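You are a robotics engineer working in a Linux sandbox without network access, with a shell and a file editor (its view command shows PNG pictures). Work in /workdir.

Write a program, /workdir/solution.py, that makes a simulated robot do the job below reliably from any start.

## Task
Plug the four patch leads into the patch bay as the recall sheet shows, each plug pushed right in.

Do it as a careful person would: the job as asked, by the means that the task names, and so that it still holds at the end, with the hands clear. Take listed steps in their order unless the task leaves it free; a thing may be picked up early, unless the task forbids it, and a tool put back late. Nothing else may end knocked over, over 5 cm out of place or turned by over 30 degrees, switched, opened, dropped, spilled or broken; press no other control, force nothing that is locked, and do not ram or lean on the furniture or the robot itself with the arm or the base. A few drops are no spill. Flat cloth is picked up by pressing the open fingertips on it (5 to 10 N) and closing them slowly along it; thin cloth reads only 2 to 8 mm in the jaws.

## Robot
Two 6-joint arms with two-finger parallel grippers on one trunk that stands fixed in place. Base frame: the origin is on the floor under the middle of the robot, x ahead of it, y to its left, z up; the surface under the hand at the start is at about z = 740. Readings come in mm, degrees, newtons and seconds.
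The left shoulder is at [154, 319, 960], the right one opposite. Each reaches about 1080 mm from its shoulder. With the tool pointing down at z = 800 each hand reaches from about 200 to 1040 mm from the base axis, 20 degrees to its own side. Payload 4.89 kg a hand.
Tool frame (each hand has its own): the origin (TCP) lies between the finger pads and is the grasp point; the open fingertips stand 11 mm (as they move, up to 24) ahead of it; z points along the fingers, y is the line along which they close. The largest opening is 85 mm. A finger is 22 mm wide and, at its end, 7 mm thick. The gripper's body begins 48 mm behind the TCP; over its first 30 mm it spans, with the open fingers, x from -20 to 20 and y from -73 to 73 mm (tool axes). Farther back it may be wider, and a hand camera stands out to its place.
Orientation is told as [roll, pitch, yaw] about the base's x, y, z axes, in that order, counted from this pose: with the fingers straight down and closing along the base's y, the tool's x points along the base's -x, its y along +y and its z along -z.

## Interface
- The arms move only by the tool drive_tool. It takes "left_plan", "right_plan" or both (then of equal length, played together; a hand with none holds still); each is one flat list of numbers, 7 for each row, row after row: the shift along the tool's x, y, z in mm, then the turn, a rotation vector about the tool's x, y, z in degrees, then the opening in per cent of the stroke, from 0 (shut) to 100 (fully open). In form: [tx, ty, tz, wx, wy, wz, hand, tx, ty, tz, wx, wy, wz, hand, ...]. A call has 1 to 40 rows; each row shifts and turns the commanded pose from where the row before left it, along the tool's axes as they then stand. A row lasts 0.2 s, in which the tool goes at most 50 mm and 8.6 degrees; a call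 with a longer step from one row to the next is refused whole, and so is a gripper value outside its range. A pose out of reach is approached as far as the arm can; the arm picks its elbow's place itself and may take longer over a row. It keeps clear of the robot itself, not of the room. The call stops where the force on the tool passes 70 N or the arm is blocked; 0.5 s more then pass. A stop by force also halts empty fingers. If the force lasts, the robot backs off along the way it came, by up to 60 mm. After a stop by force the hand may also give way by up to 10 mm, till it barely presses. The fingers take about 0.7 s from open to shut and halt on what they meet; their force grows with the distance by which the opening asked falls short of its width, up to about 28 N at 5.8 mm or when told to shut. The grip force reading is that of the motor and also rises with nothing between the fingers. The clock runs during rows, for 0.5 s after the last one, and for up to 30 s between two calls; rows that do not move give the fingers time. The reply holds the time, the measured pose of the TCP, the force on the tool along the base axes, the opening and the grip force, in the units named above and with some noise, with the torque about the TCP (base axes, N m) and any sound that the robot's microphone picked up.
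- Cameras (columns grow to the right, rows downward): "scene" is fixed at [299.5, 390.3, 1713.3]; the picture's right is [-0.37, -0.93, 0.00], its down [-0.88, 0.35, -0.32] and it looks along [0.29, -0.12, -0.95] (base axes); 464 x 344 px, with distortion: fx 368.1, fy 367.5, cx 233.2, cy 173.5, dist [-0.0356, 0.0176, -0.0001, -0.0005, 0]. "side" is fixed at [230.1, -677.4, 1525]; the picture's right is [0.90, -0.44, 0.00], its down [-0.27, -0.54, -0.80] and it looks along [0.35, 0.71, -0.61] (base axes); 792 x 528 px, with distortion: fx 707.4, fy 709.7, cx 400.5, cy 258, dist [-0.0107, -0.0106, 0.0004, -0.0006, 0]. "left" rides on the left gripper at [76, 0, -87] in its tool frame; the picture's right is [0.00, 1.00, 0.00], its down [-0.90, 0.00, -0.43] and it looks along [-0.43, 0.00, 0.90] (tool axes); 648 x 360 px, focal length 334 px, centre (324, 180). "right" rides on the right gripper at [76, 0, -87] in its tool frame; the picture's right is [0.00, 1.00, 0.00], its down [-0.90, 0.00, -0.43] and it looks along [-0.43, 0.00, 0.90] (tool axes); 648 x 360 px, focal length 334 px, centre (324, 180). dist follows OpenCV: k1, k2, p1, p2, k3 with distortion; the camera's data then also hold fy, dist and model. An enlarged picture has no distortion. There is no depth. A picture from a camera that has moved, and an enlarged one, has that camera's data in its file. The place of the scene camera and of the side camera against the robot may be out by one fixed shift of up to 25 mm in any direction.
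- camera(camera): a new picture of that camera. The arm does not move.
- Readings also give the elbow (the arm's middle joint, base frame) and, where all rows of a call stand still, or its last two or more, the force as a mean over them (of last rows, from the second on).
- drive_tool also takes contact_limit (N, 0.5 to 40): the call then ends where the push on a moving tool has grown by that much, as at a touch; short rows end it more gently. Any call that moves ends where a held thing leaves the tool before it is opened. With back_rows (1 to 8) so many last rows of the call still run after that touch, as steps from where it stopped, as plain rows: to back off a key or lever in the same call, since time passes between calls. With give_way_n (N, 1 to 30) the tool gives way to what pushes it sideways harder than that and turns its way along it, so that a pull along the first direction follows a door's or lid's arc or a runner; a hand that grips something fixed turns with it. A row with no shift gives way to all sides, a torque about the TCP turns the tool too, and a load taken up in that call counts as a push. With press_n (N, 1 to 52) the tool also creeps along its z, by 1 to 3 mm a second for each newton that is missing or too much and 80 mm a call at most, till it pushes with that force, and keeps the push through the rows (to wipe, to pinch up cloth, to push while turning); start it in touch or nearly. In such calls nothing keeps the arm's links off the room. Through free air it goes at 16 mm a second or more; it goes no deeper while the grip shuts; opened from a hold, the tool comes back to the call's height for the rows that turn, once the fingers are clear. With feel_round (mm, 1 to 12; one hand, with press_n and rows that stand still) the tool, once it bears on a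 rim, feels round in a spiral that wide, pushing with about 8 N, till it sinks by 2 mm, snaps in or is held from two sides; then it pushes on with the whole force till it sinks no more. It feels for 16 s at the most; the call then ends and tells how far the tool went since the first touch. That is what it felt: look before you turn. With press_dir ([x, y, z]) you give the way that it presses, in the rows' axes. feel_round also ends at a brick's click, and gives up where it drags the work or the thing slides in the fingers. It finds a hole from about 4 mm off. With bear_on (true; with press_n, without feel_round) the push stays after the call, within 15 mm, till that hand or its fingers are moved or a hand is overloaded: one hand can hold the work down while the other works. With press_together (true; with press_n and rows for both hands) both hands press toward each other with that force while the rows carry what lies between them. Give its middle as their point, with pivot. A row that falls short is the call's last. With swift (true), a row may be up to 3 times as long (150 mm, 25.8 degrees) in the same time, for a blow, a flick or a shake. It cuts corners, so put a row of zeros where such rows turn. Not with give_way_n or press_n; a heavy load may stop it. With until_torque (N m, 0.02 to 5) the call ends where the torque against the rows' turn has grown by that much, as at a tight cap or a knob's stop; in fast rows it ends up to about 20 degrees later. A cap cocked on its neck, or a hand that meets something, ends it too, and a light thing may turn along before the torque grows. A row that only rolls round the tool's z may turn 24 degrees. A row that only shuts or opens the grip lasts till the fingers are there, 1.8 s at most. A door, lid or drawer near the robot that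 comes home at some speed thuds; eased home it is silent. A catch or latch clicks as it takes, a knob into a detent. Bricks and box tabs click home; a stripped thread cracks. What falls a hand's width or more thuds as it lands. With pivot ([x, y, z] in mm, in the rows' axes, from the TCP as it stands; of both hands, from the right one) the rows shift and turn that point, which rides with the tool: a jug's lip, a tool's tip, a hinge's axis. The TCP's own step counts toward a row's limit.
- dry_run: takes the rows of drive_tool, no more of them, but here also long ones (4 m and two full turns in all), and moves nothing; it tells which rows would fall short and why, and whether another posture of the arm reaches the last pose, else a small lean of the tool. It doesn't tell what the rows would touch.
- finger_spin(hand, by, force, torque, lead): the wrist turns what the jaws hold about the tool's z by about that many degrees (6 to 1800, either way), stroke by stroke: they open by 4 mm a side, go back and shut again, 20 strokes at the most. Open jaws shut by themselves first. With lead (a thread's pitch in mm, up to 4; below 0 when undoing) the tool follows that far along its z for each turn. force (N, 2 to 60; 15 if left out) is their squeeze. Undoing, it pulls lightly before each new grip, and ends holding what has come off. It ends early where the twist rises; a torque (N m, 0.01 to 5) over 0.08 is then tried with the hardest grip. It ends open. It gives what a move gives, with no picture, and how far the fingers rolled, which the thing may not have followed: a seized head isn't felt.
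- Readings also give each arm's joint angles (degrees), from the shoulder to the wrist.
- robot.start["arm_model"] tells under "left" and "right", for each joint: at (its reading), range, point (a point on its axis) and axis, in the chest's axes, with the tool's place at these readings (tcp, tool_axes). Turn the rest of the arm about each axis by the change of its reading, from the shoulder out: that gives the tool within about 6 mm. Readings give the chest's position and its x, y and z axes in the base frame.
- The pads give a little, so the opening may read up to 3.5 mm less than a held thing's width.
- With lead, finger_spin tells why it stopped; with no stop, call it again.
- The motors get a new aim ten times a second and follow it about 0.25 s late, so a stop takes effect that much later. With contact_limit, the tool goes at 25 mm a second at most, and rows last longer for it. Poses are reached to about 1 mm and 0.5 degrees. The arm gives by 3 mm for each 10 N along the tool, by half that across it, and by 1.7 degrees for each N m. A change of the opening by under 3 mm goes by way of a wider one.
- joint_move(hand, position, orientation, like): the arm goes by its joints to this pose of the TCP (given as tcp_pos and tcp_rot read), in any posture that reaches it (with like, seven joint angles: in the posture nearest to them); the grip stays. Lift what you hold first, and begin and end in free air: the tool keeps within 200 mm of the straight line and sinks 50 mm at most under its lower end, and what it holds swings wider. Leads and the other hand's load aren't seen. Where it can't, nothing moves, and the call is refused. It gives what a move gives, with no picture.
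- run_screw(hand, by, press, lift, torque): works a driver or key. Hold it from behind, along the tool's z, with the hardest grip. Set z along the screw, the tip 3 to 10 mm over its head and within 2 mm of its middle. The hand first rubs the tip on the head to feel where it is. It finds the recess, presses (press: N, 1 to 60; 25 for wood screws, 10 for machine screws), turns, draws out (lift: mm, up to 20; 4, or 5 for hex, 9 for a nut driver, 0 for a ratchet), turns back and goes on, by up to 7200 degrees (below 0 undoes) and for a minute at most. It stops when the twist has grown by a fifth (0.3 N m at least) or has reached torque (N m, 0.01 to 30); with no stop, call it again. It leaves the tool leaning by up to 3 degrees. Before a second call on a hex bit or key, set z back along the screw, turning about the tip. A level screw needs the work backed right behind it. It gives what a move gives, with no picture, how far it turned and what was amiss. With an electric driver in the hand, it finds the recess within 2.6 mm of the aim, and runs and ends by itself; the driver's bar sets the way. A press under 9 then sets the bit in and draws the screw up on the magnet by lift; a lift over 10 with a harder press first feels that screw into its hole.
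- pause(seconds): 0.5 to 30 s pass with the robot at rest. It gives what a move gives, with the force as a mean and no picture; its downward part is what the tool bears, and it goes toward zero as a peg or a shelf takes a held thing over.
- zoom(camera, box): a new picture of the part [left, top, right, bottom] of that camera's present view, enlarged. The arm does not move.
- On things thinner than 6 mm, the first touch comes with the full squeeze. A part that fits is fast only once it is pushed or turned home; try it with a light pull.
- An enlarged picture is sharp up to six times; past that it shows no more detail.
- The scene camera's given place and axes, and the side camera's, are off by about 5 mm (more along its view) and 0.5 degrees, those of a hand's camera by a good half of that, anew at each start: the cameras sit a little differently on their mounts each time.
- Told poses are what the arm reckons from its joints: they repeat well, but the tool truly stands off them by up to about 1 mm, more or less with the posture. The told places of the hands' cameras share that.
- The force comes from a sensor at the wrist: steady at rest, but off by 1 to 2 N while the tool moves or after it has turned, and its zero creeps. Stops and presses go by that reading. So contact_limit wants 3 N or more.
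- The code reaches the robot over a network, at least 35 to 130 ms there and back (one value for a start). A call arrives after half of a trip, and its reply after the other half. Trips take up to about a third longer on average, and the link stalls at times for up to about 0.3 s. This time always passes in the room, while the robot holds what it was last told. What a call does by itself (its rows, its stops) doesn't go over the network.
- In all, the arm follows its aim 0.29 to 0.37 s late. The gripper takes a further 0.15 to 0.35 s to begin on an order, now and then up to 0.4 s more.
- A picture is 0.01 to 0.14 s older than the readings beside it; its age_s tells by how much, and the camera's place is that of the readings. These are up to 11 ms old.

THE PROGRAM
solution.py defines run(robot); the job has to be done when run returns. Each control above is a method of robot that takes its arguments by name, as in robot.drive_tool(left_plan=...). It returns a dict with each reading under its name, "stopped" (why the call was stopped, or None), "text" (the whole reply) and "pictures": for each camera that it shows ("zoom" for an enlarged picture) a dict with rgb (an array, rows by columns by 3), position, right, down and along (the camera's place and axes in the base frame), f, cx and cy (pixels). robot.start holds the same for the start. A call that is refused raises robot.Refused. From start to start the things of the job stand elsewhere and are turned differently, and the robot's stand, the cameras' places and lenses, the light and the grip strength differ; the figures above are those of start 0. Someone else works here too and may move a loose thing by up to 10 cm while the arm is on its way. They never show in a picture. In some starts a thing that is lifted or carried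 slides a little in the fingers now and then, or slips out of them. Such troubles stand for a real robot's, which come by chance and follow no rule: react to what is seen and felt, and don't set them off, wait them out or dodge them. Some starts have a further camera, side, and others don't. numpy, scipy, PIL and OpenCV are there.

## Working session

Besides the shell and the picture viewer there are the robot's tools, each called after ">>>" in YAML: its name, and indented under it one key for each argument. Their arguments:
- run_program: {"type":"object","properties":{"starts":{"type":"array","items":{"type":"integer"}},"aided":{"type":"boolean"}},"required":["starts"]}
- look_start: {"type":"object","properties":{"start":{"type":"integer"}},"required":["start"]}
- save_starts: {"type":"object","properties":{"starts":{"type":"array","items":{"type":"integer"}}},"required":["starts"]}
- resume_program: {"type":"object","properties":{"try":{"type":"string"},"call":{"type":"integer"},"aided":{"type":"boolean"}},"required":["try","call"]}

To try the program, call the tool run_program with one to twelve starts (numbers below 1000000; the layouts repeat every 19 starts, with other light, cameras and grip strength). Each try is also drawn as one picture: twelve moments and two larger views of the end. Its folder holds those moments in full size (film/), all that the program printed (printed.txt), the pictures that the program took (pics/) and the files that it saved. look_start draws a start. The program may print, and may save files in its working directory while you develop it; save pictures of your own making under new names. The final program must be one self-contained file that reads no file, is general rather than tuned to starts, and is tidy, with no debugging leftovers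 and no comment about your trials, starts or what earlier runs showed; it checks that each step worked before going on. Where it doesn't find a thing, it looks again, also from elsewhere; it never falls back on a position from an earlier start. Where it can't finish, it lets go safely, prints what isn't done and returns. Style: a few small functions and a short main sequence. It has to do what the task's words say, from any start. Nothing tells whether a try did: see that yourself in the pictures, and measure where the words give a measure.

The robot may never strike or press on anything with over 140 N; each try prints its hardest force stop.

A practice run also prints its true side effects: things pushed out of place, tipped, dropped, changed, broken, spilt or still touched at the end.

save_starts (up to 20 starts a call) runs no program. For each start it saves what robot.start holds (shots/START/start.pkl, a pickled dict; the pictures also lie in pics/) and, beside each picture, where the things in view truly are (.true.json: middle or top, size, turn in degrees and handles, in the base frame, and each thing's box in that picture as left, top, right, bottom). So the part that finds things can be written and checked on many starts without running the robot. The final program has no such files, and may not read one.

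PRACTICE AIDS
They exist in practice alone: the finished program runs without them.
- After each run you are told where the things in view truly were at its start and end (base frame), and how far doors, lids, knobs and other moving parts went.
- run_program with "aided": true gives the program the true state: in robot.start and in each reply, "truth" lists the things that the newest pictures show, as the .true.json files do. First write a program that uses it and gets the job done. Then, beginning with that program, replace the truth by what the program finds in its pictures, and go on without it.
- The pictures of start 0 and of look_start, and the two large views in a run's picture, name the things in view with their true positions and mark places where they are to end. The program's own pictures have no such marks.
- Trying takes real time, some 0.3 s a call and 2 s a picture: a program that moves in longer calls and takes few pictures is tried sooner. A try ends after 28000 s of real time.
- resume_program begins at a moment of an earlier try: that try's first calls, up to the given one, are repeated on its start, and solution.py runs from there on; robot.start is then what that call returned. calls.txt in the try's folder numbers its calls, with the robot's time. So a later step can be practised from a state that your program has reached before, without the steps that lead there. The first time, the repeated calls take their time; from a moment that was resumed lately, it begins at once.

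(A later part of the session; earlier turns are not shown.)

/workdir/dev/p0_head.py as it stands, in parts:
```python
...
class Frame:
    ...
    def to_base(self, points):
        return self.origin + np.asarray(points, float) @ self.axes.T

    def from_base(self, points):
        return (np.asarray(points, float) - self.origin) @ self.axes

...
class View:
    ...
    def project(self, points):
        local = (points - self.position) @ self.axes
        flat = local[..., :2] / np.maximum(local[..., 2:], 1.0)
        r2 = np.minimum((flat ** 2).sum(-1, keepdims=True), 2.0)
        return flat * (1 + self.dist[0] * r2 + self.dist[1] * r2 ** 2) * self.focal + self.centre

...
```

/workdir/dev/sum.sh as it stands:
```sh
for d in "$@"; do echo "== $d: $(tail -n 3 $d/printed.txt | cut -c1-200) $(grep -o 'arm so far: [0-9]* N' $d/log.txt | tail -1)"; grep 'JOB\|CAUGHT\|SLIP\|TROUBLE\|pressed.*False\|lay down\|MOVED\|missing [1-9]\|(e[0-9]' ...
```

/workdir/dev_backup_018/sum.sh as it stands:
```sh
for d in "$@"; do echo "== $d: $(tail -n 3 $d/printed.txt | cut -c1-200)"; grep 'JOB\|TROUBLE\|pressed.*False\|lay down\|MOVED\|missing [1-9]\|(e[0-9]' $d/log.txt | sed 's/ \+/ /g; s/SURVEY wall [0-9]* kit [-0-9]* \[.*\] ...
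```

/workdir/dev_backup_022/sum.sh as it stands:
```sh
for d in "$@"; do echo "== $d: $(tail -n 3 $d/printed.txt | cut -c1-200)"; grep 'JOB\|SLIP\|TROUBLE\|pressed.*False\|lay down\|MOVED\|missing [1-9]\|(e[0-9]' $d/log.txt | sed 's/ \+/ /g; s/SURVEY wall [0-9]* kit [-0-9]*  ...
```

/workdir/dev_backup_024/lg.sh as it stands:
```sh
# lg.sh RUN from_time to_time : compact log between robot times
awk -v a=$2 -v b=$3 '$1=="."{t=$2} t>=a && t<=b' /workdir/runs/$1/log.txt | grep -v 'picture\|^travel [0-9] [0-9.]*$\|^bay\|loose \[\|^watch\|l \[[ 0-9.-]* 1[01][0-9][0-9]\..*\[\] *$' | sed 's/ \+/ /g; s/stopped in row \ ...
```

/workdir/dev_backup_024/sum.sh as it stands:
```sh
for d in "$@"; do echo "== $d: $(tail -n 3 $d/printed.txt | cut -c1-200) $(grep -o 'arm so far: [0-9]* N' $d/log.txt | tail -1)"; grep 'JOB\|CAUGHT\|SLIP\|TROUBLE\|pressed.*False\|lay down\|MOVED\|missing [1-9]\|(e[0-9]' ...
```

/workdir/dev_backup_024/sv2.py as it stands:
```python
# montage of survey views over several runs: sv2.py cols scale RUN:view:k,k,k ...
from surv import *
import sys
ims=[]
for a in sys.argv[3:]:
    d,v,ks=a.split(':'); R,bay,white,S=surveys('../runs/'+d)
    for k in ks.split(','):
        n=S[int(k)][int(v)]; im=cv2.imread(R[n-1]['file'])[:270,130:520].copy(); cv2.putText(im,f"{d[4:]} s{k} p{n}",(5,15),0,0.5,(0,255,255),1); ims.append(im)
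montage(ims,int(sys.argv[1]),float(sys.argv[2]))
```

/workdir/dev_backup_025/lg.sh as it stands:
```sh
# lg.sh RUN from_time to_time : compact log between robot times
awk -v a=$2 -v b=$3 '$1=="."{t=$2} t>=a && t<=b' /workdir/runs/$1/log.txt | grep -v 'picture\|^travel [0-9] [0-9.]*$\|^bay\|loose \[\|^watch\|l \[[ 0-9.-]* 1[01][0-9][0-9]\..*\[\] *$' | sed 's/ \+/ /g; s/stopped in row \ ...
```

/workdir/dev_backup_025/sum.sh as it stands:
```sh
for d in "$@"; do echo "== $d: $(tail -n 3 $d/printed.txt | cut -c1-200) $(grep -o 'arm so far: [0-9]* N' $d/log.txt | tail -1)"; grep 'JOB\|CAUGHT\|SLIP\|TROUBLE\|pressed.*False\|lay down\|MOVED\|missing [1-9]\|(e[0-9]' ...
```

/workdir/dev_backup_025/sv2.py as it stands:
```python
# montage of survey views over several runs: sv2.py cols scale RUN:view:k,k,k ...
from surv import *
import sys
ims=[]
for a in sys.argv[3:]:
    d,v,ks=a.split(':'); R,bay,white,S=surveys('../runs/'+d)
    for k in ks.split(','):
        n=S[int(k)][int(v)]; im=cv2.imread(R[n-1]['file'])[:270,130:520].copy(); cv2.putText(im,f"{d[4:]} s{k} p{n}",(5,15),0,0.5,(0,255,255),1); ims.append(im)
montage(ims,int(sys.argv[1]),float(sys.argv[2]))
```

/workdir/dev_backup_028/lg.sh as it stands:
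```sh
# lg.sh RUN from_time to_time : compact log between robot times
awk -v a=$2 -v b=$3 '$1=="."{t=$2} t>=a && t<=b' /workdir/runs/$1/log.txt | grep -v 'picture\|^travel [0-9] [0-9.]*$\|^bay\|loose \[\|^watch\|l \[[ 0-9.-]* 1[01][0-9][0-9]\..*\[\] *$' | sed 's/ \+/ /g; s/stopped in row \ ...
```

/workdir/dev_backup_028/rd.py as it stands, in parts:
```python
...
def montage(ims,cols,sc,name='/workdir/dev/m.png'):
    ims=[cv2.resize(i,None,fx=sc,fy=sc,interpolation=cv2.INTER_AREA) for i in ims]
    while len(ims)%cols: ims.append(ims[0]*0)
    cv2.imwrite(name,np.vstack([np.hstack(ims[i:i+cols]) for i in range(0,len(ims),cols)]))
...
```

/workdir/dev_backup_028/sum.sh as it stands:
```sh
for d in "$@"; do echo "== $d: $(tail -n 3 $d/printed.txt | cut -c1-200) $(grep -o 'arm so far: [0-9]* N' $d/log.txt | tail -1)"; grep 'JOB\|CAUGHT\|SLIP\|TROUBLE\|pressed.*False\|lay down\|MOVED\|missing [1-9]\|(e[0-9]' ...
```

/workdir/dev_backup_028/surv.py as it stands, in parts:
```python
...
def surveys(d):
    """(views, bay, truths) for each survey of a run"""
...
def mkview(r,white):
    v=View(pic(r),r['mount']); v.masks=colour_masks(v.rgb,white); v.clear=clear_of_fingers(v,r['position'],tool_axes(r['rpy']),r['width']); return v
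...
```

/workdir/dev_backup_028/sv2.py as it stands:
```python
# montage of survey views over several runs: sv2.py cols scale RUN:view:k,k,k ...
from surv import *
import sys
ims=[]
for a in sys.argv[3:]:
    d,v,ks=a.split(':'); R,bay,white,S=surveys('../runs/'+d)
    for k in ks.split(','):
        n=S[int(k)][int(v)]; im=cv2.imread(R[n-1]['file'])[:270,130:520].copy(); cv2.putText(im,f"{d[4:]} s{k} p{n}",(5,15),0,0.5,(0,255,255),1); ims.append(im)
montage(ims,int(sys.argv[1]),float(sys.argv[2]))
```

```bash
cd /workdir; W=120 sh dev/sum.sh runs/029_start62 | head -60; grep -n 'thud\|heard' runs/029_start62/log.txt | cut -c1-220 | head -20
```

```text
== runs/029_start62: Not done: no plug is home in MIC, COMP, ECHO 
JOB KEYS <blue [590.2 209.6 747. ] [-10. -99. 0.] q0.95> (45, -15, 0, 6.3) True False 1.3
CAUGHT [ 0.8 1.8 -1.6]
JOB CH 1 <blue [665. 120. 770.2] [-76. 17. -63.] q0.99> (45, 0, -8, 8.5) True False 0.6
JOB AMP <green [569.7 35.3 747. ] [ 37. -93. 0.] q1.00> (45, 0, 0, 6.3) True False 0.8
JOB BASS <yellow [712.1 455.9 747. ] [-90. -44. -0.] q0.95> (-30, 0, -8, 4.0) False False 7.0
lay down at <yellow [538. 117.9 747. ] [ 0. -100. 0.] q1.00>
JOB BASS <yellow [579.3 166.4 747. ] [ 48. -88. 0.] q0.99> (55, 0, 0, 6.3) True False 1.1
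JOB CH 3 <yellow [668.4 214.8 764.1] [-36. 80. -48.] q0.92> (45, 0, -45, 8.5) True False 3.1
JOB MIC <red [594.3 348.2 747. ] [-81. 58. -0.] q0.96> (45, 15, 0, 6.3) True False 2.5
CAUGHT [ 2.2 -0.3 -1.2]
SLIP 57 az -3 pitch 39.6 tip -31.8 7.0 q0.69 
SLIP 58 az -3 pitch 40.6 tip -32.3 7.3 q0.67 
SLIP 59 az -3 pitch 40.9 tip -32.6 7.6 q0.67 
lay down at <red [538. 92.9 747. ] [ 0. -100. 0.] q1.00>
  seen r99 r96 missing 1
  seen r97 r96 missing 1
JOB MIC <red [607.1 104.4 747. ] [99. 15. -0.] q0.96> (45, 0, 0, 6.3) True False 2.5
TROUBLE no entry
TROUBLE no entry
TROUBLE no entry
lay down at <red [558. 117.9 747. ] [ 0. -100. 0.] q1.00>
  seen r98 r98 missing 1
JOB MIC <red [560.5 122.4 747. ] [-58. -82. 0.] q0.98> (45, 0, 0, 6.3) True False 13.8
SLIP 77 az -3 pitch 1.5 tip -5.0 3.4 q0.83 | err -1.4 1.3 -1.4 y 1.5
TROUBLE no entry
SLIP 79 az -2 pitch -15.1 tip 14.0 2.0 q0.87 | err -0.9 1.2 -2.4 y -0.4
lay down at <red [558. 267.9 747. ] [ 0. 100. 0.] q1.00>
  seen r100 r99 missing 1
JOB MIC <red [556.2 257.6 747. ] [48. 88. -0.] q1.00> (45, 0, 0, 6.3) True False 13.8
SLIP 85 az -3 pitch 0.7 tip 0.1 5.5 q0.78 | err -2.4 1.7 -2.0 y 1.4
TROUBLE no entry
TROUBLE no entry
lay down at <red [558. 267.9 747. ] [ 0. 100. 0.] q1.00>
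  seen r97 r95 missing 1
JOB MIC <red [556.8 262.1 747. ] [38. 93. -0.] q0.97> (45, 30, 0, 6.3) True False 15.2
SLIP 93 az -3 pitch 1.0 tip -0.1 10.4 q0.80 
TROUBLE no entry
SLIP 95 az -3 pitch -12.2 tip 11.1 1.0 q0.74 | err 4.2 -2.8 -1.8 y -0.1
lay down at <red [558. 267.9 747. ] [ 0. 100. 0.] q1.00>
  seen r99 r97 missing 1
JOB MIC <red [556.2 260.7 747. ] [39. 92. -0.] q0.99> (55, -30, 0, 6.3) True False 15.6
SLIP 101 az -13 pitch 0.5 tip 0.6 9.6 q0.78 | err -0.7 -0.1 -1.8 y 1.7
SLIP 102 az 77 pitch 63.5 tip -31.5 26.0 q0.44 | err -64.0 29.3 -27.0 y 1.9
SLIP 103 az 78 pitch 63.3 tip -31.4 25.8 q0.55 | err -65.0 29.7 -27.7 y 1.3
lay down at <red [558. 267.9 747. ] [ 0. 100. 0.] q1.00>
  seen r99 r94 missing 1
JOB MIC <red [622.6 23.4 747. ] [-79. -62. 0.] q0.94> (45, 0, 8, 14.0) False True 7.7
lay down at <red [558. 267.9 747. ] [ 0. 100. 0.] q1.00>
  seen r98 r96 missing 1
JOB MIC <red [655.5 94.2 747. ] [-81. -59. 0.] q0.96> (45, 0, 45, 14.0) False True 16.3
TROUBLE the plug didn't come up with the fingers
  seen r97 r90 missing 1
JOB MIC <red [562.9 271.4 747. ] [19. 98. -0.] q0.97> (45, -15, 0, 6.3) True False 17.1
SLIP 117 az -3 pitch 1.1 tip -0.4 5.0 q0.78 
TROUBLE no entry
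TROUBLE no entry
lay down at <red [558. 267.9 747. ] [ 0. 100. 0.] q1.00>
  seen r100 r96 missing 1
JOB MIC <red [656.2 87. 747. ] [ 89. -46. 0.] q0.96> (45, -15, 0, 6.3) True False 3.9
65:   . 118.5 l [745.4 167.7 821.7] [  0.4 -47.8  -2.9] F [-1.  -0.4  3.8] w 14.0 40.8 ['press_n', 'press_dir', 'feel_round'] stopped in row 5 (left hand): it sank and bears again, or is held from two sides; the commande
111:   . 183.2 l [702.8 170.1 823. ] [  0.6 -50.5  -2.9] F [ 0.4 -0.6  2.4] w 14.0 40.5 ['press_n', 'press_dir', 'feel_round'] stopped in row 5 (left hand): it sank and bears again, or is held from two sides; the command
162:   . 281.0 l [740.4  93.5 818.8] [  0.9 -47.9  -3.4] F [1.9 0.6 1. ] w 14.0 40.8 ['press_n', 'press_dir', 'feel_round'] stopped in row 5 (left hand): it sank and bears again, or is held from two sides; the commanded 
254:   . 470.3 l [753.4 213.1 823. ] [  0.1 -37.7 -33.3] F [-1.5 -0.4  2.7] w 14.0 40.5 ['press_n', 'press_dir', 'feel_round'] stopped in row 5 (left hand): it sank and bears again, or is held from two sides; the command
301:   . 538.9 l [699.6  96.  823.7] [  0.6 -46.8  -3. ] F [1.1 1.1 1.9] w 14.0 40.8 ['press_n', 'press_dir', 'feel_round'] stopped in row 5 (left hand): it sank and bears again, or is held from two sides; the commanded 
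```

```bash
cd /workdir; for s in 44 82 83 102 92 60 61 65 67 72; do W=100 sh dev/sum.sh runs/029_start$s | grep -v '^JOB.*True False \(-\|[0-4]\.\)'; done
```

```text
== runs/029_start44: All four leads are plugged in. 
JOB BASS <yellow [584.1 542.9 747. ] [-100. 3. -0.] q0.95> (-30, 0, -8, 4.0) False False 8.8
lay down at <yellow [553.1 202.3 747. ] [ 0. -100. 0.] q1.00>
JOB MIC <red [657.3 487.4 747. ] [-87. -49. -0.] q0.96> (-30, 0, 0, 7.0) False True 10.2
lay down at <red [553.1 202.3 747. ] [ 0. -100. 0.] q1.00>
JOB MIC <red [536.2 201.6 747. ] [ 4. -100. 0.] q0.98> (45, 0, 0, 2.5) False True 18.2
lay down at <red [553.1 202.3 747. ] [ 0. -100. 0.] q1.00>
  seen r99 g99 missing 1
== runs/029_start82: All four leads are plugged in. 
JOB BASS <yellow [585. 543.9 747. ] [-100. 3. -0.] q0.95> (-30, 0, -8, 4.0) False False 8.9
lay down at <yellow [553.4 203.1 747. ] [ 0. -100. 0.] q1.00>
JOB MIC <red [653.6 503.6 747. ] [-96. -28. -0.] q0.95> (35, -30, 0, 6.3) True False 6.8
SLIP 57 az -26 pitch -1.3 tip 1.5 5.4 q0.98 | err -0.5 -0.1 1.3 y -1.0
  seen g100 missing 1
JOB MIC <red [800.4 317.9 806.3] [ -0. -0. -100.] q1.00> (45, 0, 45, 11.0) True False 5.6
SLIP 76 az -26 pitch -4.7 tip 1.7 9.6 q1.00 | err 4.6 -5.7 -0.1 y -11.7
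TROUBLE no entry
TROUBLE no entry
lay down at <red [553.4 178.1 747. ] [ 0. -100. 0.] q1.00>
JOB COMP <red [691.6 364.1 747. ] [-97. -25. -0.] q0.96> (-30, 0, 0, 6.3) False False 9.2
lay down at <red [642.4 328.5 749.8] [-96. 28. 0.] q1.00>
JOB COMP <red [696.3 366.8 750.2] [-96. -24. -16.] q0.96> (35, -30, 8, 6.3) True False 6.2
TROUBLE the plug didn't come up with the fingers
== runs/029_start83: All four leads are plugged in. 
SLIP 12 az -1 pitch -5.6 tip 5.3 1.8 q0.79 | err 0.4 -0.8 -0.3 y 0.4
SLIP 21 az -1 pitch -5.2 tip 3.2 7.5 q0.77 | err -0.0 -0.2 -0.6 y 2.0
JOB BASS <yellow [871.7 508.2 747. ] [-94. -34. -0.] q0.88> (-30, 0, -8, 4.0) False False 7.3
lay down at <yellow [701. 165.3 747. ] [ 0. -100. 0.] q1.00>
JOB MIC <red [753.8 329.1 747. ] [ 29. -96. 0.] q0.97> (-30, 0, 0, 2.5) False True 10.7
lay down at <red [701. 315.3 747. ] [ 0. 100. 0.] q1.00>
== runs/029_start102: All four leads are plugged in. 
SLIP 12 az -1 pitch -5.8 tip 6.2 1.7 q0.87 | err 0.6 -2.3 -0.7 y -0.6
JOB BASS <yellow [871.3 508.4 747. ] [-94. -34. -0.] q0.91> (-30, 0, -8, 4.0) False False 7.1
lay down at <yellow [701.3 165.5 747. ] [ 0. -100. 0.] q1.00>
JOB MIC <red [737.4 341.7 747. ] [ -0. -100. 0.] q1.00> (22, 0, 8, 4.0) False False 7.3
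lay down at <red [701.3 140.5 747. ] [ 0. -100. 0.] q1.00>
== runs/029_start92: All four leads are plugged in. 
  seen r98 r98 y94 y93 g100 g100 missing 1
  seen b78 g100 missing 5
JOB CH 1 <blue [759. 213.9 805.3] [-78. 57. -26.] q0.78> (35, 0, -25, 8.5) True False 5.5
TROUBLE the plug didn't come up with the fingers
  seen r99 r99 y92 y91 b80 g100 missing 1
JOB KEYS <blue [790.6 240.8 805.1] [ -0. -0. -100.] q1.00> (45, 0, 100, 6.3) True False 5.9
pressed [-2.1 0.3 4. ] False
JOB push home KEYS 0.0
JOB push home CH 1 0.0
JOB push home CH 1 0.0
JOB CH 1 <blue [746.7 239.3 809.1] [ -0. -0. -100.] q1.00> (35, 0, -25, 8.5) False False 1.2
lay down at <blue [655.1 196.1 767.6] [-80. -3. -60.] q1.00>
SLIP 55 az 2 pitch -5.3 tip 3.5 4.5 q0.77 
SLIP 64 az 2 pitch -6.2 tip 6.2 1.2 q0.89 | err -0.7 -0.5 -0.4 y 0.2
SLIP 73 az -38 pitch -2.6 tip 2.9 9.1 q0.99 | err 2.0 -2.8 0.0 y -2.4
== runs/029_start60: All four leads are plugged in. 
JOB BASS <yellow [688.9 449.6 747. ] [-99. 15. -0.] q0.92> (45, -15, 0, 6.3) True False 5.3
SLIP 36 az -33 pitch -2.2 tip 2.1 6.0 q0.99 | err 0.6 -1.7 -1.6 y -0.9
== runs/029_start61: All four leads are plugged in. 
JOB BASS <yellow [768. 482.1 747. ] [-92. 38. -0.] q0.90> (45, -15, 0, 6.3) False False 12.0
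lay down at <yellow [613. 75.9 747. ] [ 0. -100. 0.] q1.00>
JOB MIC <red [681.9 317.4 747. ] [-99. -14. -0.] q0.97> (-30, 30, 0, 4.0) False False 10.4
lay down at <red [613. 100.9 747. ] [ 0. -100. 0.] q1.00>
== runs/029_start65: All four leads are plugged in. 
JOB BASS <yellow [821.5 515.7 747. ] [-95. 31. -0.] q0.93> (35, 0, -8, 4.0) False False 11.6
lay down at <yellow [711.4 308. 747. ] [ 0. 100. 0.] q1.00>
  seen r98 r98 y99 y81(e6) g100 missing 0
CAUGHT [ 1.4 -0.5 -3.3]
TROUBLE no entry
TROUBLE no entry
TROUBLE no entry
lay down at <yellow [711.4 108. 747. ] [ 0. -100. 0.] q1.00>
TROUBLE the hand was stopped on its way
JOB BASS <yellow [751.6 350.6 758.5] [-34. -88. -35.] q0.97> (45, -30, 45, 8.5) True False 7.0
SLIP 52 az -27 pitch -1.7 tip -0.2 8.0 q0.99 
SLIP 69 az 3 pitch -0.2 tip 0.7 5.5 q0.84 | err -0.1 -0.9 -2.1 y -2.4
== runs/029_start67: All four leads are plugged in. 
  seen r99 r98 y91(e7) y88(e8) b98 b98 g100 g100 missing 0
CAUGHT [ 0.1 1.4 -1.5]
SLIP 12 az 2 pitch -49.8 tip 38.1 15.5 q0.59 | err 9.5 -10.7 3.5 y 0.5
SLIP 13 az 2 pitch -40.2 tip 29.7 14.1 q0.54 | err -0.2 -0.1 -0.3 y 0.6
lay down at <blue [612.1 75.5 747. ] [ 0. -100. 0.] q1.00>
  seen r99 r97 y89(e8) y89(e7) b99 b97 g100 g100 missing 0
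  seen r98 r98 y92(e7) y92(e7) b98 g100 g100 missing 0
  seen r98 r98 y92(e7) y91(e7) b99 g100 g100 missing 0
JOB CH 1 <blue [722.1 92.3 747. ] [40. 92. -0.] q0.99> (155, 0, -25, 14.0) False True 8.1
lay down at <blue [678.4 161.8 769.2] [-80. -3. -60.] q1.00>
  seen r99 r98 y91(e7) y91(e7) b98 g100 g100 missing 0
JOB CH 1 <blue [658. 141.1 749.4] [-99. -4. -9.] q0.98> (45, 0, 8, 6.3) True False 6.0
SLIP 38 az 1 pitch -14.1 tip 9.8 2.5 q0.69 | err -1.0 0.6 -0.1 y 0.7
  seen r99 r98 y92(e7) y90(e7) g100 g100 missing 0
  seen r99 r98 y91(e7) y89(e7) g99 missing 0
JOB BASS <yellow [764.1 476.7 747. ] [-83. -56. -0.] q0.91> (-30, 0, -8, 4.0) False False 7.5
lay down at <yellow [592.1 75.5 747. ] [ 0. -100. 0.] q1.00>
== runs/029_start72: All four leads are plugged in. 
  seen r96 r95 y97(e6) y95(e7) b99 b98 g100 g100 missing 0
  seen r97 r96 y95(e7) y94(e6) g100 g100 missing 0
  seen r96 r95 y94(e6) y93(e7) g99 missing 0
JOB BASS <yellow [636.5 470.3 747. ] [-97. -22. -0.] q0.94> (210, 30, 0, 6.3) False False 11.4
lay down at <yellow [506.8 275.6 747. ] [ 0. 100. 0.] q1.00>
SLIP 65 az -4 pitch -13.8 tip 12.5 3.7 q0.76 | err 0.0 0.8 -0.6 y -0.6
```

```bash
cd /workdir; W=200 sh dev/lg.sh 029_start62 540 760 | head -90; cd dev; python sv2.py 3 1.3 029_start62:0:0,2,5,6,7,8
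```

```text
 . 540.5 l [699.7 96. 823.7] [ 0.6 -46.7 -3. ] F [ 1.2 1.3 -0.2] w 24.4 0.0 [] 
 . 545.8 l [619.6 99.1 899. ] [ 0.5 -46.7 -3. ] F [ 0.5 -0.4 -0.2] w 24.4 0.0 c 
standing yellow 0.0 0.92
 . 548.6 l [619.4 99. 936.1] [ 0.5 -46.8 -3. ] F [-0.7 -0.4 0.6] w 24.4 0.1 c 
SURVEY wall 578 kit -22 ['AMP', 'BASS', 'CH 1', 'CH 3', 'KEYS'] [] r96 r96 g99 missing 0
 option <red [560.7 283. 747. ] [-93. 38. -0.] q0.96> MIC (35, 0, 0, 6.3) False False 8.83
 option <red [594.3 348.2 747. ] [-81. 58. -0.] q0.96> MIC (45, 15, 0, 6.3) True False 3.15
JOB MIC <red [594.3 348.2 747. ] [-81. 58. -0.] q0.96> (45, 15, 0, 6.3) True False 2.5
 . 565.9 l [608.1 341.6 966.8] [ -0.1 45.1 -20.5] F [ 0.9 -5.8 -5.6] w 32.0 0.0 [] 
 . 572.3 l [607.6 341.5 835. ] [ -0.1 45.1 -20.5] F [ 0.1 -0.4 1. ] w 32.0 0.1 c 
close look <red [594.3 348.2 747. ] [-81. 58. -0.] q0.96> -> <red [594.6 349.8 744.5] [-82. 58. 2.] q0.90> 0.88161397 true <red [592.7 351.5 747. ] [-81. 58. 0.] q1.00>
 . 576.0 l [608.5 343.5 773.8] [ -0.1 45.1 -20.5] F [-0.2 -0.2 -1.4] w 32.0 0.1 c 
 . 577.6 l [608.2 343.6 765.1] [ 0.6 44.9 -19.5] F [0.2 0. 0. ] w 32.0 0.0 c 
 . 579.3 l [608.3 343.4 765.1] [ 0.6 44.9 -19.6] F [ 1. -0.2 0.4] w 14.0 41.2 [] 
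 . 581.7 l [609.3 342.8 800.6] [ 0.5 44.8 -19.6] F [ 2.5 -3.4 -3.1] w 14.0 40.8 c 
 . 583.8 l [609.6 342.2 828.3] [ 0.5 44.8 -19.7] F [ 2.2 -0.3 -1.2] w 14.0 41.0 c STOP 4
CAUGHT [ 2.2 -0.3 -1.2]
 . 588.4 l [653. 265.4 859. ] [ 0.2 15. -19.7] F [-0.3 2.7 -1.6] w 14.0 40.7 c 
 . 591.5 l [672.8 229.4 871.4] [ 0.3 1.4 -19.1] F [-1.9 4.9 -5. ] w 14.0 40.7 c STOP 4
 . 593.0 l [671. 230.4 879.1] [ 0.4 1.9 -18.8] F [-3. 4.1 -6.4] w 14.0 40.8 c STOP 2
 . 594.8 l [671.3 229.9 894.4] [ 0.6 1.9 -18.9] F [-1.3 2.7 -6.4] w 14.0 40.8 c STOP 3
 . 596.1 l [672.1 229.9 896.4] [ 0.4 2.2 -19.1] F [-4. 3.7 -8.7] w 14.0 40.5 c STOP 2
 . 597.6 l [670.7 230.5 903.7] [ 0.3 2. -19. ] F [-4.3 5.4 -9.5] w 14.0 40.7 c STOP 2
 . 599.0 l [670.8 230.1 909.1] [ 0.6 2. -19.2] F [-3.4 3.9 -9.3] w 13.5 40.4 c STOP 2
 . 600.4 l [671.1 230.4 913.9] [ 0.2 1.9 -18.9] F [-0.4 2.3 -9.5] w 13.5 40.6 c STOP 2
 . 610.5 l [ 673.9 225.2 1144.5] [ 0.1 0.7 -19.3] F [-0.3 -0.5 -0.5] w 13.5 40.6 c 
insert MIC back [-1. 0. -0.] 0.0919173935482764
 . 615.5 l [ 597. 241. 1073.2] [ 0.3 -27.7 -9. ] F [-0.5 2.2 1.8] w 13.5 40.7 c 
 . 625.9 l [550.3 252.1 863.1] [ 0. -44.8 -2.9] F [-0.7 0.5 2.5] w 13.5 40.6 c 
SLIP 57 az -3 pitch 39.6 tip -31.8 7.0 q0.69 
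insert MIC back [-1. 0. -0.] 0.0919173935482764
 . 628.0 l [550.3 252.1 863.2] [ 0. -44.8 -2.9] F [-0.1 -0.4 0.4] w 13.5 40.9 c 
SLIP 58 az -3 pitch 40.6 tip -32.3 7.3 q0.67 
insert MIC back [-1. 0. -0.] 0.0919173935482764
 . 630.1 l [550.2 250.7 862.1] [ 0.6 -45.1 -3.3] F [-1.1 -0.4 -0.2] w 13.5 40.8 c 
SLIP 59 az -3 pitch 40.9 tip -32.6 7.6 q0.67 
lay down at <red [538. 92.9 747. ] [ 0. -100. 0.] q1.00>
 . 639.2 l [ 546.4 268.5 1029.7] [ 0.1 -31.8 24.7] F [ 0.4 -0.4 1.4] w 13.5 40.7 c 
 . 640.9 l [ 542.8 285.6 1029.3] [ -0.1 -18.4 51.8] F [-0.8 -0.6 1.6] w 13.5 40.8 c 
 . 642.6 l [ 539. 302. 1029.4] [-0.1 -5. 79.4] F [0.7 1.1 0.6] w 13.5 40.9 c 
 . 644.4 l [ 537.8 308.7 1024.4] [ 0. 0.3 90.2] F [-0.6 0.8 0.3] w 13.5 41.0 c 
 . 653.6 l [539.1 171.1 864.1] [ 0. 30.9 89.9] F [-0.1 1.3 -0.8] w 13.5 41.1 c 
 . 658.4 l [539.2 108.9 790.9] [-0.4 44.9 89.5] F [-0.3 0. 0.3] w 13.5 41.1 c 
 . 659.7 l [539.5 109.4 786.8] [-0.4 45. 89.5] F [0.3 1.9 4.1] w 13.5 40.3 c STOP 4
 . 661.7 l [539.6 109.8 787.1] [-0.4 45. 89.5] F [ 0.5 0.2 -0.3] w 25.2 1.0 [] 
 . 665.5 l [538.2 157.8 835.5] [-0.5 45. 89.5] F [ 0. 1. -0.2] w 24.4 0.0 c 
 . 670.1 l [538.6 157.4 922.4] [-0.4 45. 89.5] F [ 0.7 -0.1 -0.5] w 24.4 0.0 c 
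SURVEY wall 578 kit -22 ['AMP', 'BASS', 'CH 1', 'CH 3', 'KEYS'] [] r99 r96 missing 1
SURVEY wall 578 kit -22 ['AMP', 'BASS', 'CH 1', 'CH 3', 'KEYS'] [] r97 r96 missing 1
 option <red [536.8 173.5 747. ] [99. 15. -0.] q0.97> MIC (-30, 0, 0, 6.3) False False 11.75
 option <red [607.1 104.4 747. ] [99. 15. -0.] q0.96> MIC (45, 0, 0, 6.3) True False 3.19
JOB MIC <red [607.1 104.4 747. ] [99. 15. -0.] q0.96> (45, 0, 0, 6.3) True False 2.5
 . 703.0 l [591.2 102.8 966.9] [ 0.3 44.9 -171.6] F [ 4.2 -12.9 -15.3] w 24.7 0.1 [] 
 . 709.4 l [592.2 102. 835.3] [ -0.2 45.2 -171.5] F [ 0. 0.5 -0.5] w 24.7 0.1 c 
close look <red [607.1 104.4 747. ] [99. 15. -0.] q0.96> -> <red [606.5 106.2 750.2] [99. 17. -1.] q0.92> 0.96406066 true <red [607.6 107.6 747. ] [99. 15. 0.] q1.00>
 . 713.2 l [590.8 103.7 773.6] [ 0.2 44.8 -170.6] F [ 0.7 -0.6 0.4] w 24.7 0.0 c 
 . 714.7 l [592.4 103.7 765.7] [ -0.2 45.1 -170.5] F [-0.6 0. 0.1] w 24.7 0.0 c 
 . 716.5 l [592.4 103.7 765.7] [ -0.2 45.2 -170.5] F [-0.4 0.6 0. ] w 13.5 40.4 [] 
 . 718.8 l [592.1 103.8 799.8] [ -0.2 45.1 -170.5] F [-0.4 0. -0.4] w 13.5 41.0 c 
 . 721.2 l [592.3 103.8 834.7] [ -0.2 45.1 -170.5] F [ 0.4 -0.8 -0.6] w 13.5 41.0 c 
 . 736.0 l [ 592.3 103.1 1181. ] [ -0.2 45.2 -170.5] F [-0.3 0.3 0.8] w 13.5 40.6 c 
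insert MIC back [-1. 0. -0.] 0.0919173935482764
 . 738.2 l [ 584.9 126.6 1157. ] [ -0.2 30.6 -143.3] F [ 0.3 1.3 -1.2] w 13.5 40.7 c 
 . 740.4 l [ 578.5 150.5 1133. ] [ -0.3 16.1 -116.5] F [-1.2 0. -0.6] w 13.5 41.3 c 
 . 742.5 l [ 571.7 174.6 1108.6] [ -0.4 1.5 -89.3] F [-0.2 2.9 2.4] w 13.5 41.3 c 
 . 744.7 l [ 564.5 198.2 1084.1] [ -0.3 -13. -62.1] F [-0.5 2.4 1.6] w 13.5 41.0 c 
 . 746.9 l [ 557.6 221.8 1059.9] [ 0.1 -27.5 -34.9] F [-1.7 2. 3.4] w 13.5 41.4 c 
 . 749.0 l [ 550.8 246.5 1036.1] [ -0.3 -42. -7.9] F [-0.5 1.5 2.9] w 13.5 41.1 c 
 . 757.1 l [548.9 251.1 863.3] [ -0.1 -45. -2.4] F [ 0.2 -0.2 1. ] w 13.5 40.7 c 
held 69 az -2 pitch 0.3 tip 0.3 3.1 q0.84 | err -0.3 0.1 -1.5 y -0.2
```

View /workdir/dev/m.png

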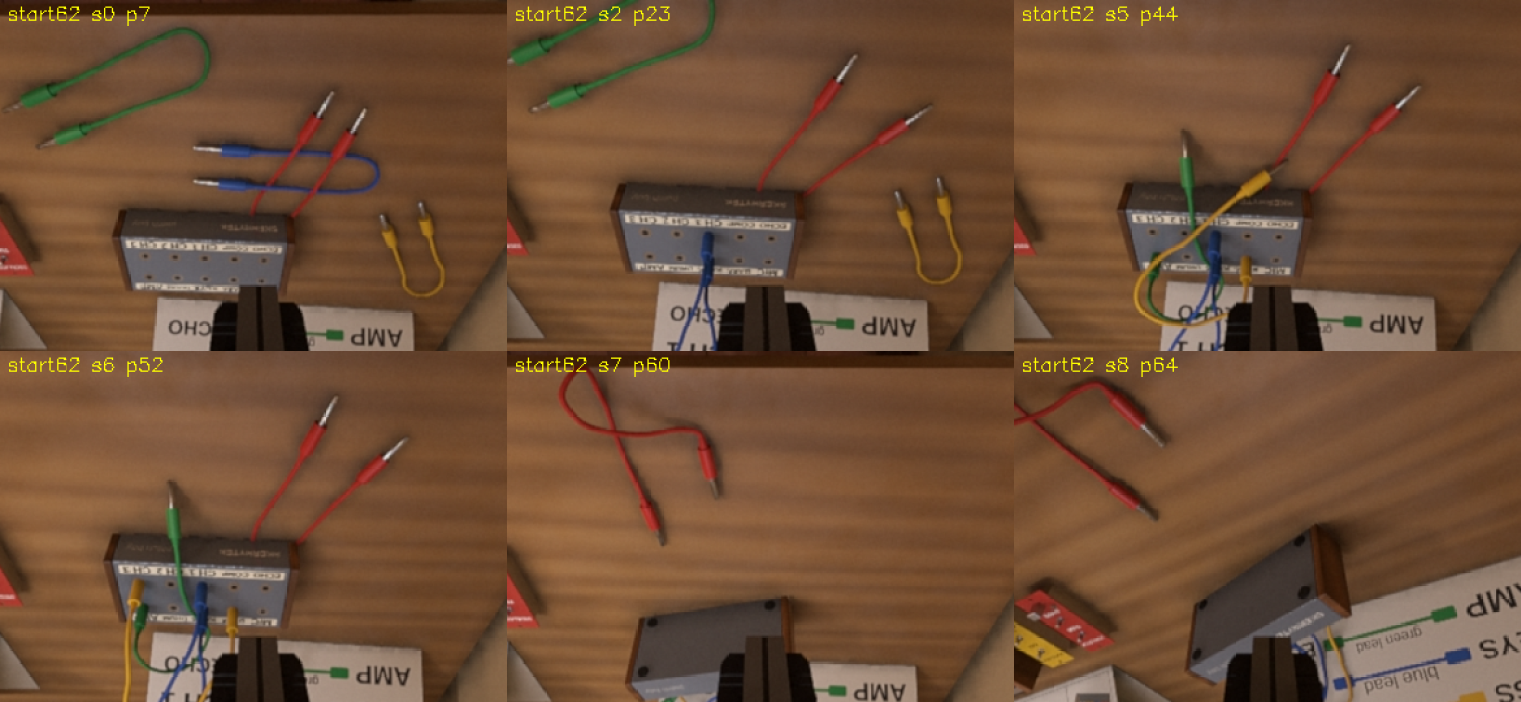

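```bash
cd /workdir; for r in 028_start43 025_start24; do echo == $r; grep -n 'CAUGHT' runs/$r/log.txt | cut -c1-80; n=$(grep -n 'CAUGHT' runs/$r/log.txt | tail -1 | cut -d: -f1); sed -n "$((n-12)),$((n+16))p" runs/$r/log.txt | sed 's/ \+/ /g; s/stopped in row \([0-9]*\) (left hand): the force on the tool changed.*/STOP \1/; s/\[.contact_limit.\]/c/' | grep -v '^travel\|picture' | cut -c1-150; done; grep calib runs/029_start62/log.txt | cut -c1-100; grep -n 'call\|5[89][0-9]\.' runs/029_start62/calls.txt | cut -c1-150 | head -20
```

```text
== 028_start43
378:CAUGHT [ 3.6 -3.9 -5.6]
 loose [<red [592.1 346.2 745.7] [-83. 56. -2.] q0.99>, <red [621.5 343.7 747.4] [-34. 94. -8.] q0.94>, <green [664.4 128.3 769.7] [-77. -16. -62.] q0
 option <red [592.1 346.2 747. ] [-83. 56. -0.] q0.99> MIC (35, 0, 0, 14.0) False True 8.03
 option <red [621.5 343.7 747. ] [-34. 94. -0.] q0.94> MIC (35, 30, 0, 6.3) True False 8.89
JOB MIC <red [592.1 346.2 747. ] [-83. 56. -0.] q0.99> (35, 0, 0, 14.0) False True 7.9
 . 632.2 l [630.8 327.8 965.6] [ 0.5 13.3 -68.8] F [0.8 1.5 1.1] w 30.8 0.0 [] 
 . 638.7 l [629.6 326.6 833. ] [ -0.3 13.3 -68.9] F [-0.3 0.6 -0.1] w 30.8 0.0 c 
 . 642.2 l [638.1 306.2 774.5] [ -0.1 13.1 -68.4] F [ 0.1 -0.4 0.1] w 30.8 0.1 c 
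 . 643.8 l [639.6 303.7 769.8] [ 0.1 13.3 -68.3] F [-0.9 0.4 1.3] w 30.8 0.1 c STOP 3
 . 645.3 l [640.9 303.9 770.2] [ 0.4 13.1 -68.2] F [ 3.2 -0.1 2.1] w 4.1 23.9 [] 
 . 647.7 l [638.3 308.4 802. ] [ 0.1 13.2 -68.3] F [ 4.4 -4.6 -5. ] w 4.1 23.9 c 
 . 650.0 l [634.8 314.6 836. ] [ 0.1 13.3 -68.3] F [ 3.6 -3.9 -5.6] w 4.1 24.2 c 
CAUGHT [ 3.6 -3.9 -5.6]
 . 654.9 l [673.5 227.7 852.9] [ 0. -0.1 -68.3] F [-0.4 2.5 -3.3] w 4.1 23.8 c 
 . 656.6 l [673. 228.5 864.8] [ 0. -0.1 -68.3] F [-0.3 1. -4.2] w 4.1 24.3 c STOP 2
 . 658.0 l [672.4 227.8 867.2] [ -0.1 0. -68.3] F [-0.4 2.1 -9.4] w 4.1 24.0 c STOP 2
 . 670.0 l [ 674.2 226.2 1141.8] [ -0.1 -0.2 -68.3] F [ 0.2 0. -1.5] w 4.1 23.4 c 
lay down at <red [557.4 293.9 747. ] [ 0. 100. 0.] q1.00>
 . 676.4 l [ 607.8 119.3 1081.6] [ -0.2 0. -99.7] F [ 0.5 1.4 -0.5] w 4.1 24.1 c 
 . 682.4 l [ 551.7 30.8 1028.1] [ -0.3 0.2 -125.6] F [0.3 0.8 0.1] w 4.1 23.7 c 
 . 695.7 l [551.3 229.5 793.3] [ -6. 8.9 -125.6] F [-0.4 0.4 1.2] w 4.1 23.9 c 
 . 697.3 l [550.6 229.9 784.2] [ -6.1 8.9 -125.6] F [-0.6 0.7 2. ] w 4.1 23.7 c STOP 5
 . 698.8 l [550.7 229.8 784.2] [ -6.1 8.9 -125.6] F [-0.1 0.3 -0.3] w 24.8 0.1 [] 
 . 702.6 l [551. 216.8 853.2] [ -6.1 8.9 -125.6] F [ 0. 0. -0.8] w 24.8 0.1 c 
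 . 707.0 l [550.9 216.6 931.1] [ -6.1 8.9 -125.6] F [0.2 0.1 0.4] w 24.8 0.1 c 
 . 712.0 l [ 406.1 228.9 1085.3] [ 0.1 -22. 0.3] F [-0.6 -3.1 0.5] w 24.8 0.0 [] 
 . 713.5 l [ 406.2 228.9 1085.3] [ 0.1 -22. 0.3] F [-0.8 -3.4 0.4] w 0.0 19.5 [] 
== 025_start24
36:CAUGHT [ 5.3 -3.8 -5.6]
 option <red [559.9 278.5 747. ] [-94. 33. -0.] q0.97> MIC (-30, 0, 0, 6.3) False False 8.8
JOB MIC <red [592.3 343.7 747. ] [-84. 55. -0.] q0.98> (45, -30, 0, 6.3) True False 3.1
 . 576.2 l [601.2 331.6 966.5] [ 0.2 44.8 -63.4] F [-0.4 -1.2 -3.8] w 38.8 0.1 [] 
 . 582.6 l [601.2 332.7 835.7] [ -0.2 45.1 -63.3] F [ 0.1 0. -0.5] w 38.8 0.1 c 
close look <red [592.3 343.7 747. ] [-84. 55. -0.] q0.98> -> <red [592.2 344.7 745.4] [-84. 54. -0.] q0.96> 0.9449422 true <red [589.1 346. 747. ] [-8
 . 586.4 l [601.7 332.4 773.3] [ -0.2 45.1 -62.8] F [-0.2 0. 0.2] w 38.8 0.1 c 
 . 587.8 l [600.8 333.5 765.5] [ 0.2 45. -62.9] F [-0.8 -0.8 2.4] w 38.8 0.0 c 
 . 589.5 l [602.3 332.7 767. ] [ 0.3 44.9 -62.7] F [ 1.9 -1.5 3.5] w 14.4 37.7 [] 
 . 591.9 l [602.6 332.6 800.1] [ 0.4 44.7 -62.6] F [ 5.7 -3.6 -3.2] w 14.4 37.9 c 
 . 594.2 l [602.4 332.6 833.7] [ 0.3 44.8 -62.7] F [ 5.3 -3.8 -5.6] w 14.0 38.4 c 
CAUGHT [ 5.3 -3.8 -5.6]
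 . 598.7 l [653.2 262.4 863.7] [ -0.3 15. -62.7] F [-0.1 1.1 -3.7] w 13.6 37.7 c 
 . 601.5 l [678.4 227.9 875.9] [ -0.3 0.7 -62.6] F [-2.1 4.3 -9.1] w 13.6 37.7 c 
 . 613.1 l [ 680.1 226.9 1143. ] [ -0.1 -0.1 -62.7] F [ 0. 0.1 -0.8] w 13.6 37.8 c 
insert MIC back [-1. 0.1 -0. ] 0.1458805418056225
 . 616.7 l [ 627.3 238. 1096.3] [ 0. -19. -38.1] F [0.2 0.5 1.3] w 13.6 37.3 c 
 . 620.3 l [ 576. 248.4 1049.3] [ 0.1 -37.6 -13.3] F [0.1 1.1 1.4] w 13.6 37.7 c 
 . 629.3 l [554.7 252.6 862.1] [ -0.1 -44.7 -3.3] F [-0.6 0.4 0.8] w 13.6 37.6 c 
watch 8 <red [-2.3 0. 23.8] [71. 0. 71.] q1.00> [554.7 252.6 862.1] [ -0.1 -44.7 -3.3] 13.6
SLIP 8 az -3 pitch -37.2 tip 28.5 15.2 q0.78 | err -0.5 -0.2 2.6 y -0.4
insert MIC back None inf
lay down at <red [558.6 68.2 747. ] [ 0. -100. 0.] q1.00>
 . 638.6 l [ 555.4 259.6 1029.2] [ 0.3 -31.8 24.1] F [-0.1 1.6 -0.3] w 13.6 38.0 c 
 . 640.4 l [ 557. 265.7 1029.7] [ -0.2 -18.8 51.8] F [-1. 1.1 0.7] w 14.0 37.8 c 
calib [743.  167.9 790.8  -2.8  -2.2  -2.4  -3.2  -0.    0.2  -0.6] [10, 8, 10, 8] 0.101291561625117
209:209 581.7 s drive_tool
210:210 583.8 s drive_tool
211:211 588.4 s drive_tool
212:212 591.5 s drive_tool
213:213 593.0 s drive_tool
214:214 594.8 s drive_tool
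215:215 596.1 s drive_tool
216:216 597.6 s drive_tool
217:217 599.0 s drive_tool
513:513 1581.7 s drive_tool
514:514 1596.4 s drive_tool
515:515 1598.5 s drive_tool
```

```bash
cd /workdir/dev; python - <<'EOF'
from surv import *
R,bay,white,S=surveys('../runs/029_start62')
print(bay.origin,bay.yaw)
for n in (S[0][0],S[6][0],S[6][3],S[7][0]):
    for t in R[n-1]['truth']:
        if 'red' in t['name'] or 'pb' in t['name'] or 'bay' in t['name']:
            print(n,t['name'],{k:(np.round(bay.from_base(v),0).tolist() if k in('centre','corners') else v) for k,v in t.items() if k not in('name','box')})
ims=[]
for n in S[6]+S[7]:
    im=cv2.imread(R[n-1]['file']); v=mkview(R[n-1],white); c=v.project(bay.to_base([-40,70,-40]) if n in S[6] else bay.to_base([50,0,0])).astype(int)
    x0,y0=max(c[0]-90,0),min(max(c[1]-70,0),220); ims.append(cv2.resize(im[y0:y0+140,x0:x0+180],None,fx=2.2,fy=2.2,interpolation=cv2.INTER_CUBIC))
montage(ims,4,1.0)
EOF
```

```text
[743.  167.9 790.8] -2.8
7 red patch lead {'centre': [-84.0, 95.0, -46.0], 'corners': [[-166.0, 103.0, -43.0], [-27.0, 58.0, -49.0], [-15.0, 80.0, -49.0], [-147.0, 145.0, -42.0]], 'top_z': 750.0}
7 red plug {'centre': [-198.0, 117.0, -44.0], 'size': [14.0, 14.0, 72.0], 'yaw': -29.0, 'tilt': 88, 'foot_top_z': [739.0, 755.0]}
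7 red plug {'centre': [-180.0, 156.0, -44.0], 'size': [14.0, 14.0, 72.0], 'yaw': -1.0, 'tilt': 87, 'foot_top_z': [738.0, 756.0]}
52 red patch lead {'centre': [-82.0, 97.0, -47.0], 'corners': [[-167.0, 101.0, -44.0], [-27.0, 58.0, -49.0], [-17.0, 86.0, -49.0], [-138.0, 163.0, -44.0]], 'top_z': 747.0}
52 red plug {'centre': [-199.0, 113.0, -44.0], 'size': [14.0, 14.0, 72.0], 'yaw': -119.0, 'tilt': 90, 'foot_top_z': [740.0, 754.0]}
52 red plug {'centre': [-167.0, 181.0, -44.0], 'size': [14.0, 14.0, 72.0], 'yaw': -142.0, 'tilt': 90, 'foot_top_z': [740.0, 754.0]}
55 red patch lead {'centre': [-82.0, 97.0, -47.0], 'corners': [[-167.0, 101.0, -44.0], [-27.0, 58.0, -49.0], [-17.0, 86.0, -49.0], [-138.0, 163.0, -44.0]], 'top_z': 747.0}
55 red plug {'centre': [-199.0, 113.0, -44.0], 'size': [14.0, 14.0, 72.0], 'yaw': -119.0, 'tilt': 90, 'foot_top_z': [740.0, 754.0]}
55 red plug {'centre': [-167.0, 181.0, -44.0], 'size': [14.0, 14.0, 72.0], 'yaw': -142.0, 'tilt': 90, 'foot_top_z': [740.0, 754.0]}
60 red patch lead {'centre': [-245.0, -77.0, -29.0], 'corners': [[-298.0, -100.0, -20.0], [-288.0, -109.0, 2.0], [-157.0, -72.0, -44.0], [-229.0, -5.0, -44.0]], 'top_z': 798.0}
60 red plug {'centre': [-123.0, -65.0, -44.0], 'size': [14.0, 14.0, 72.0], 'yaw': -80.0, 'tilt': 90, 'foot_top_z': [738.0, 757.0]}
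60 red plug {'centre': [-195.0, 2.0, -43.0], 'size': [14.0, 14.0, 72.0], 'yaw': -82.0, 'tilt': 91, 'foot_top_z': [739.0, 756.0]}
```

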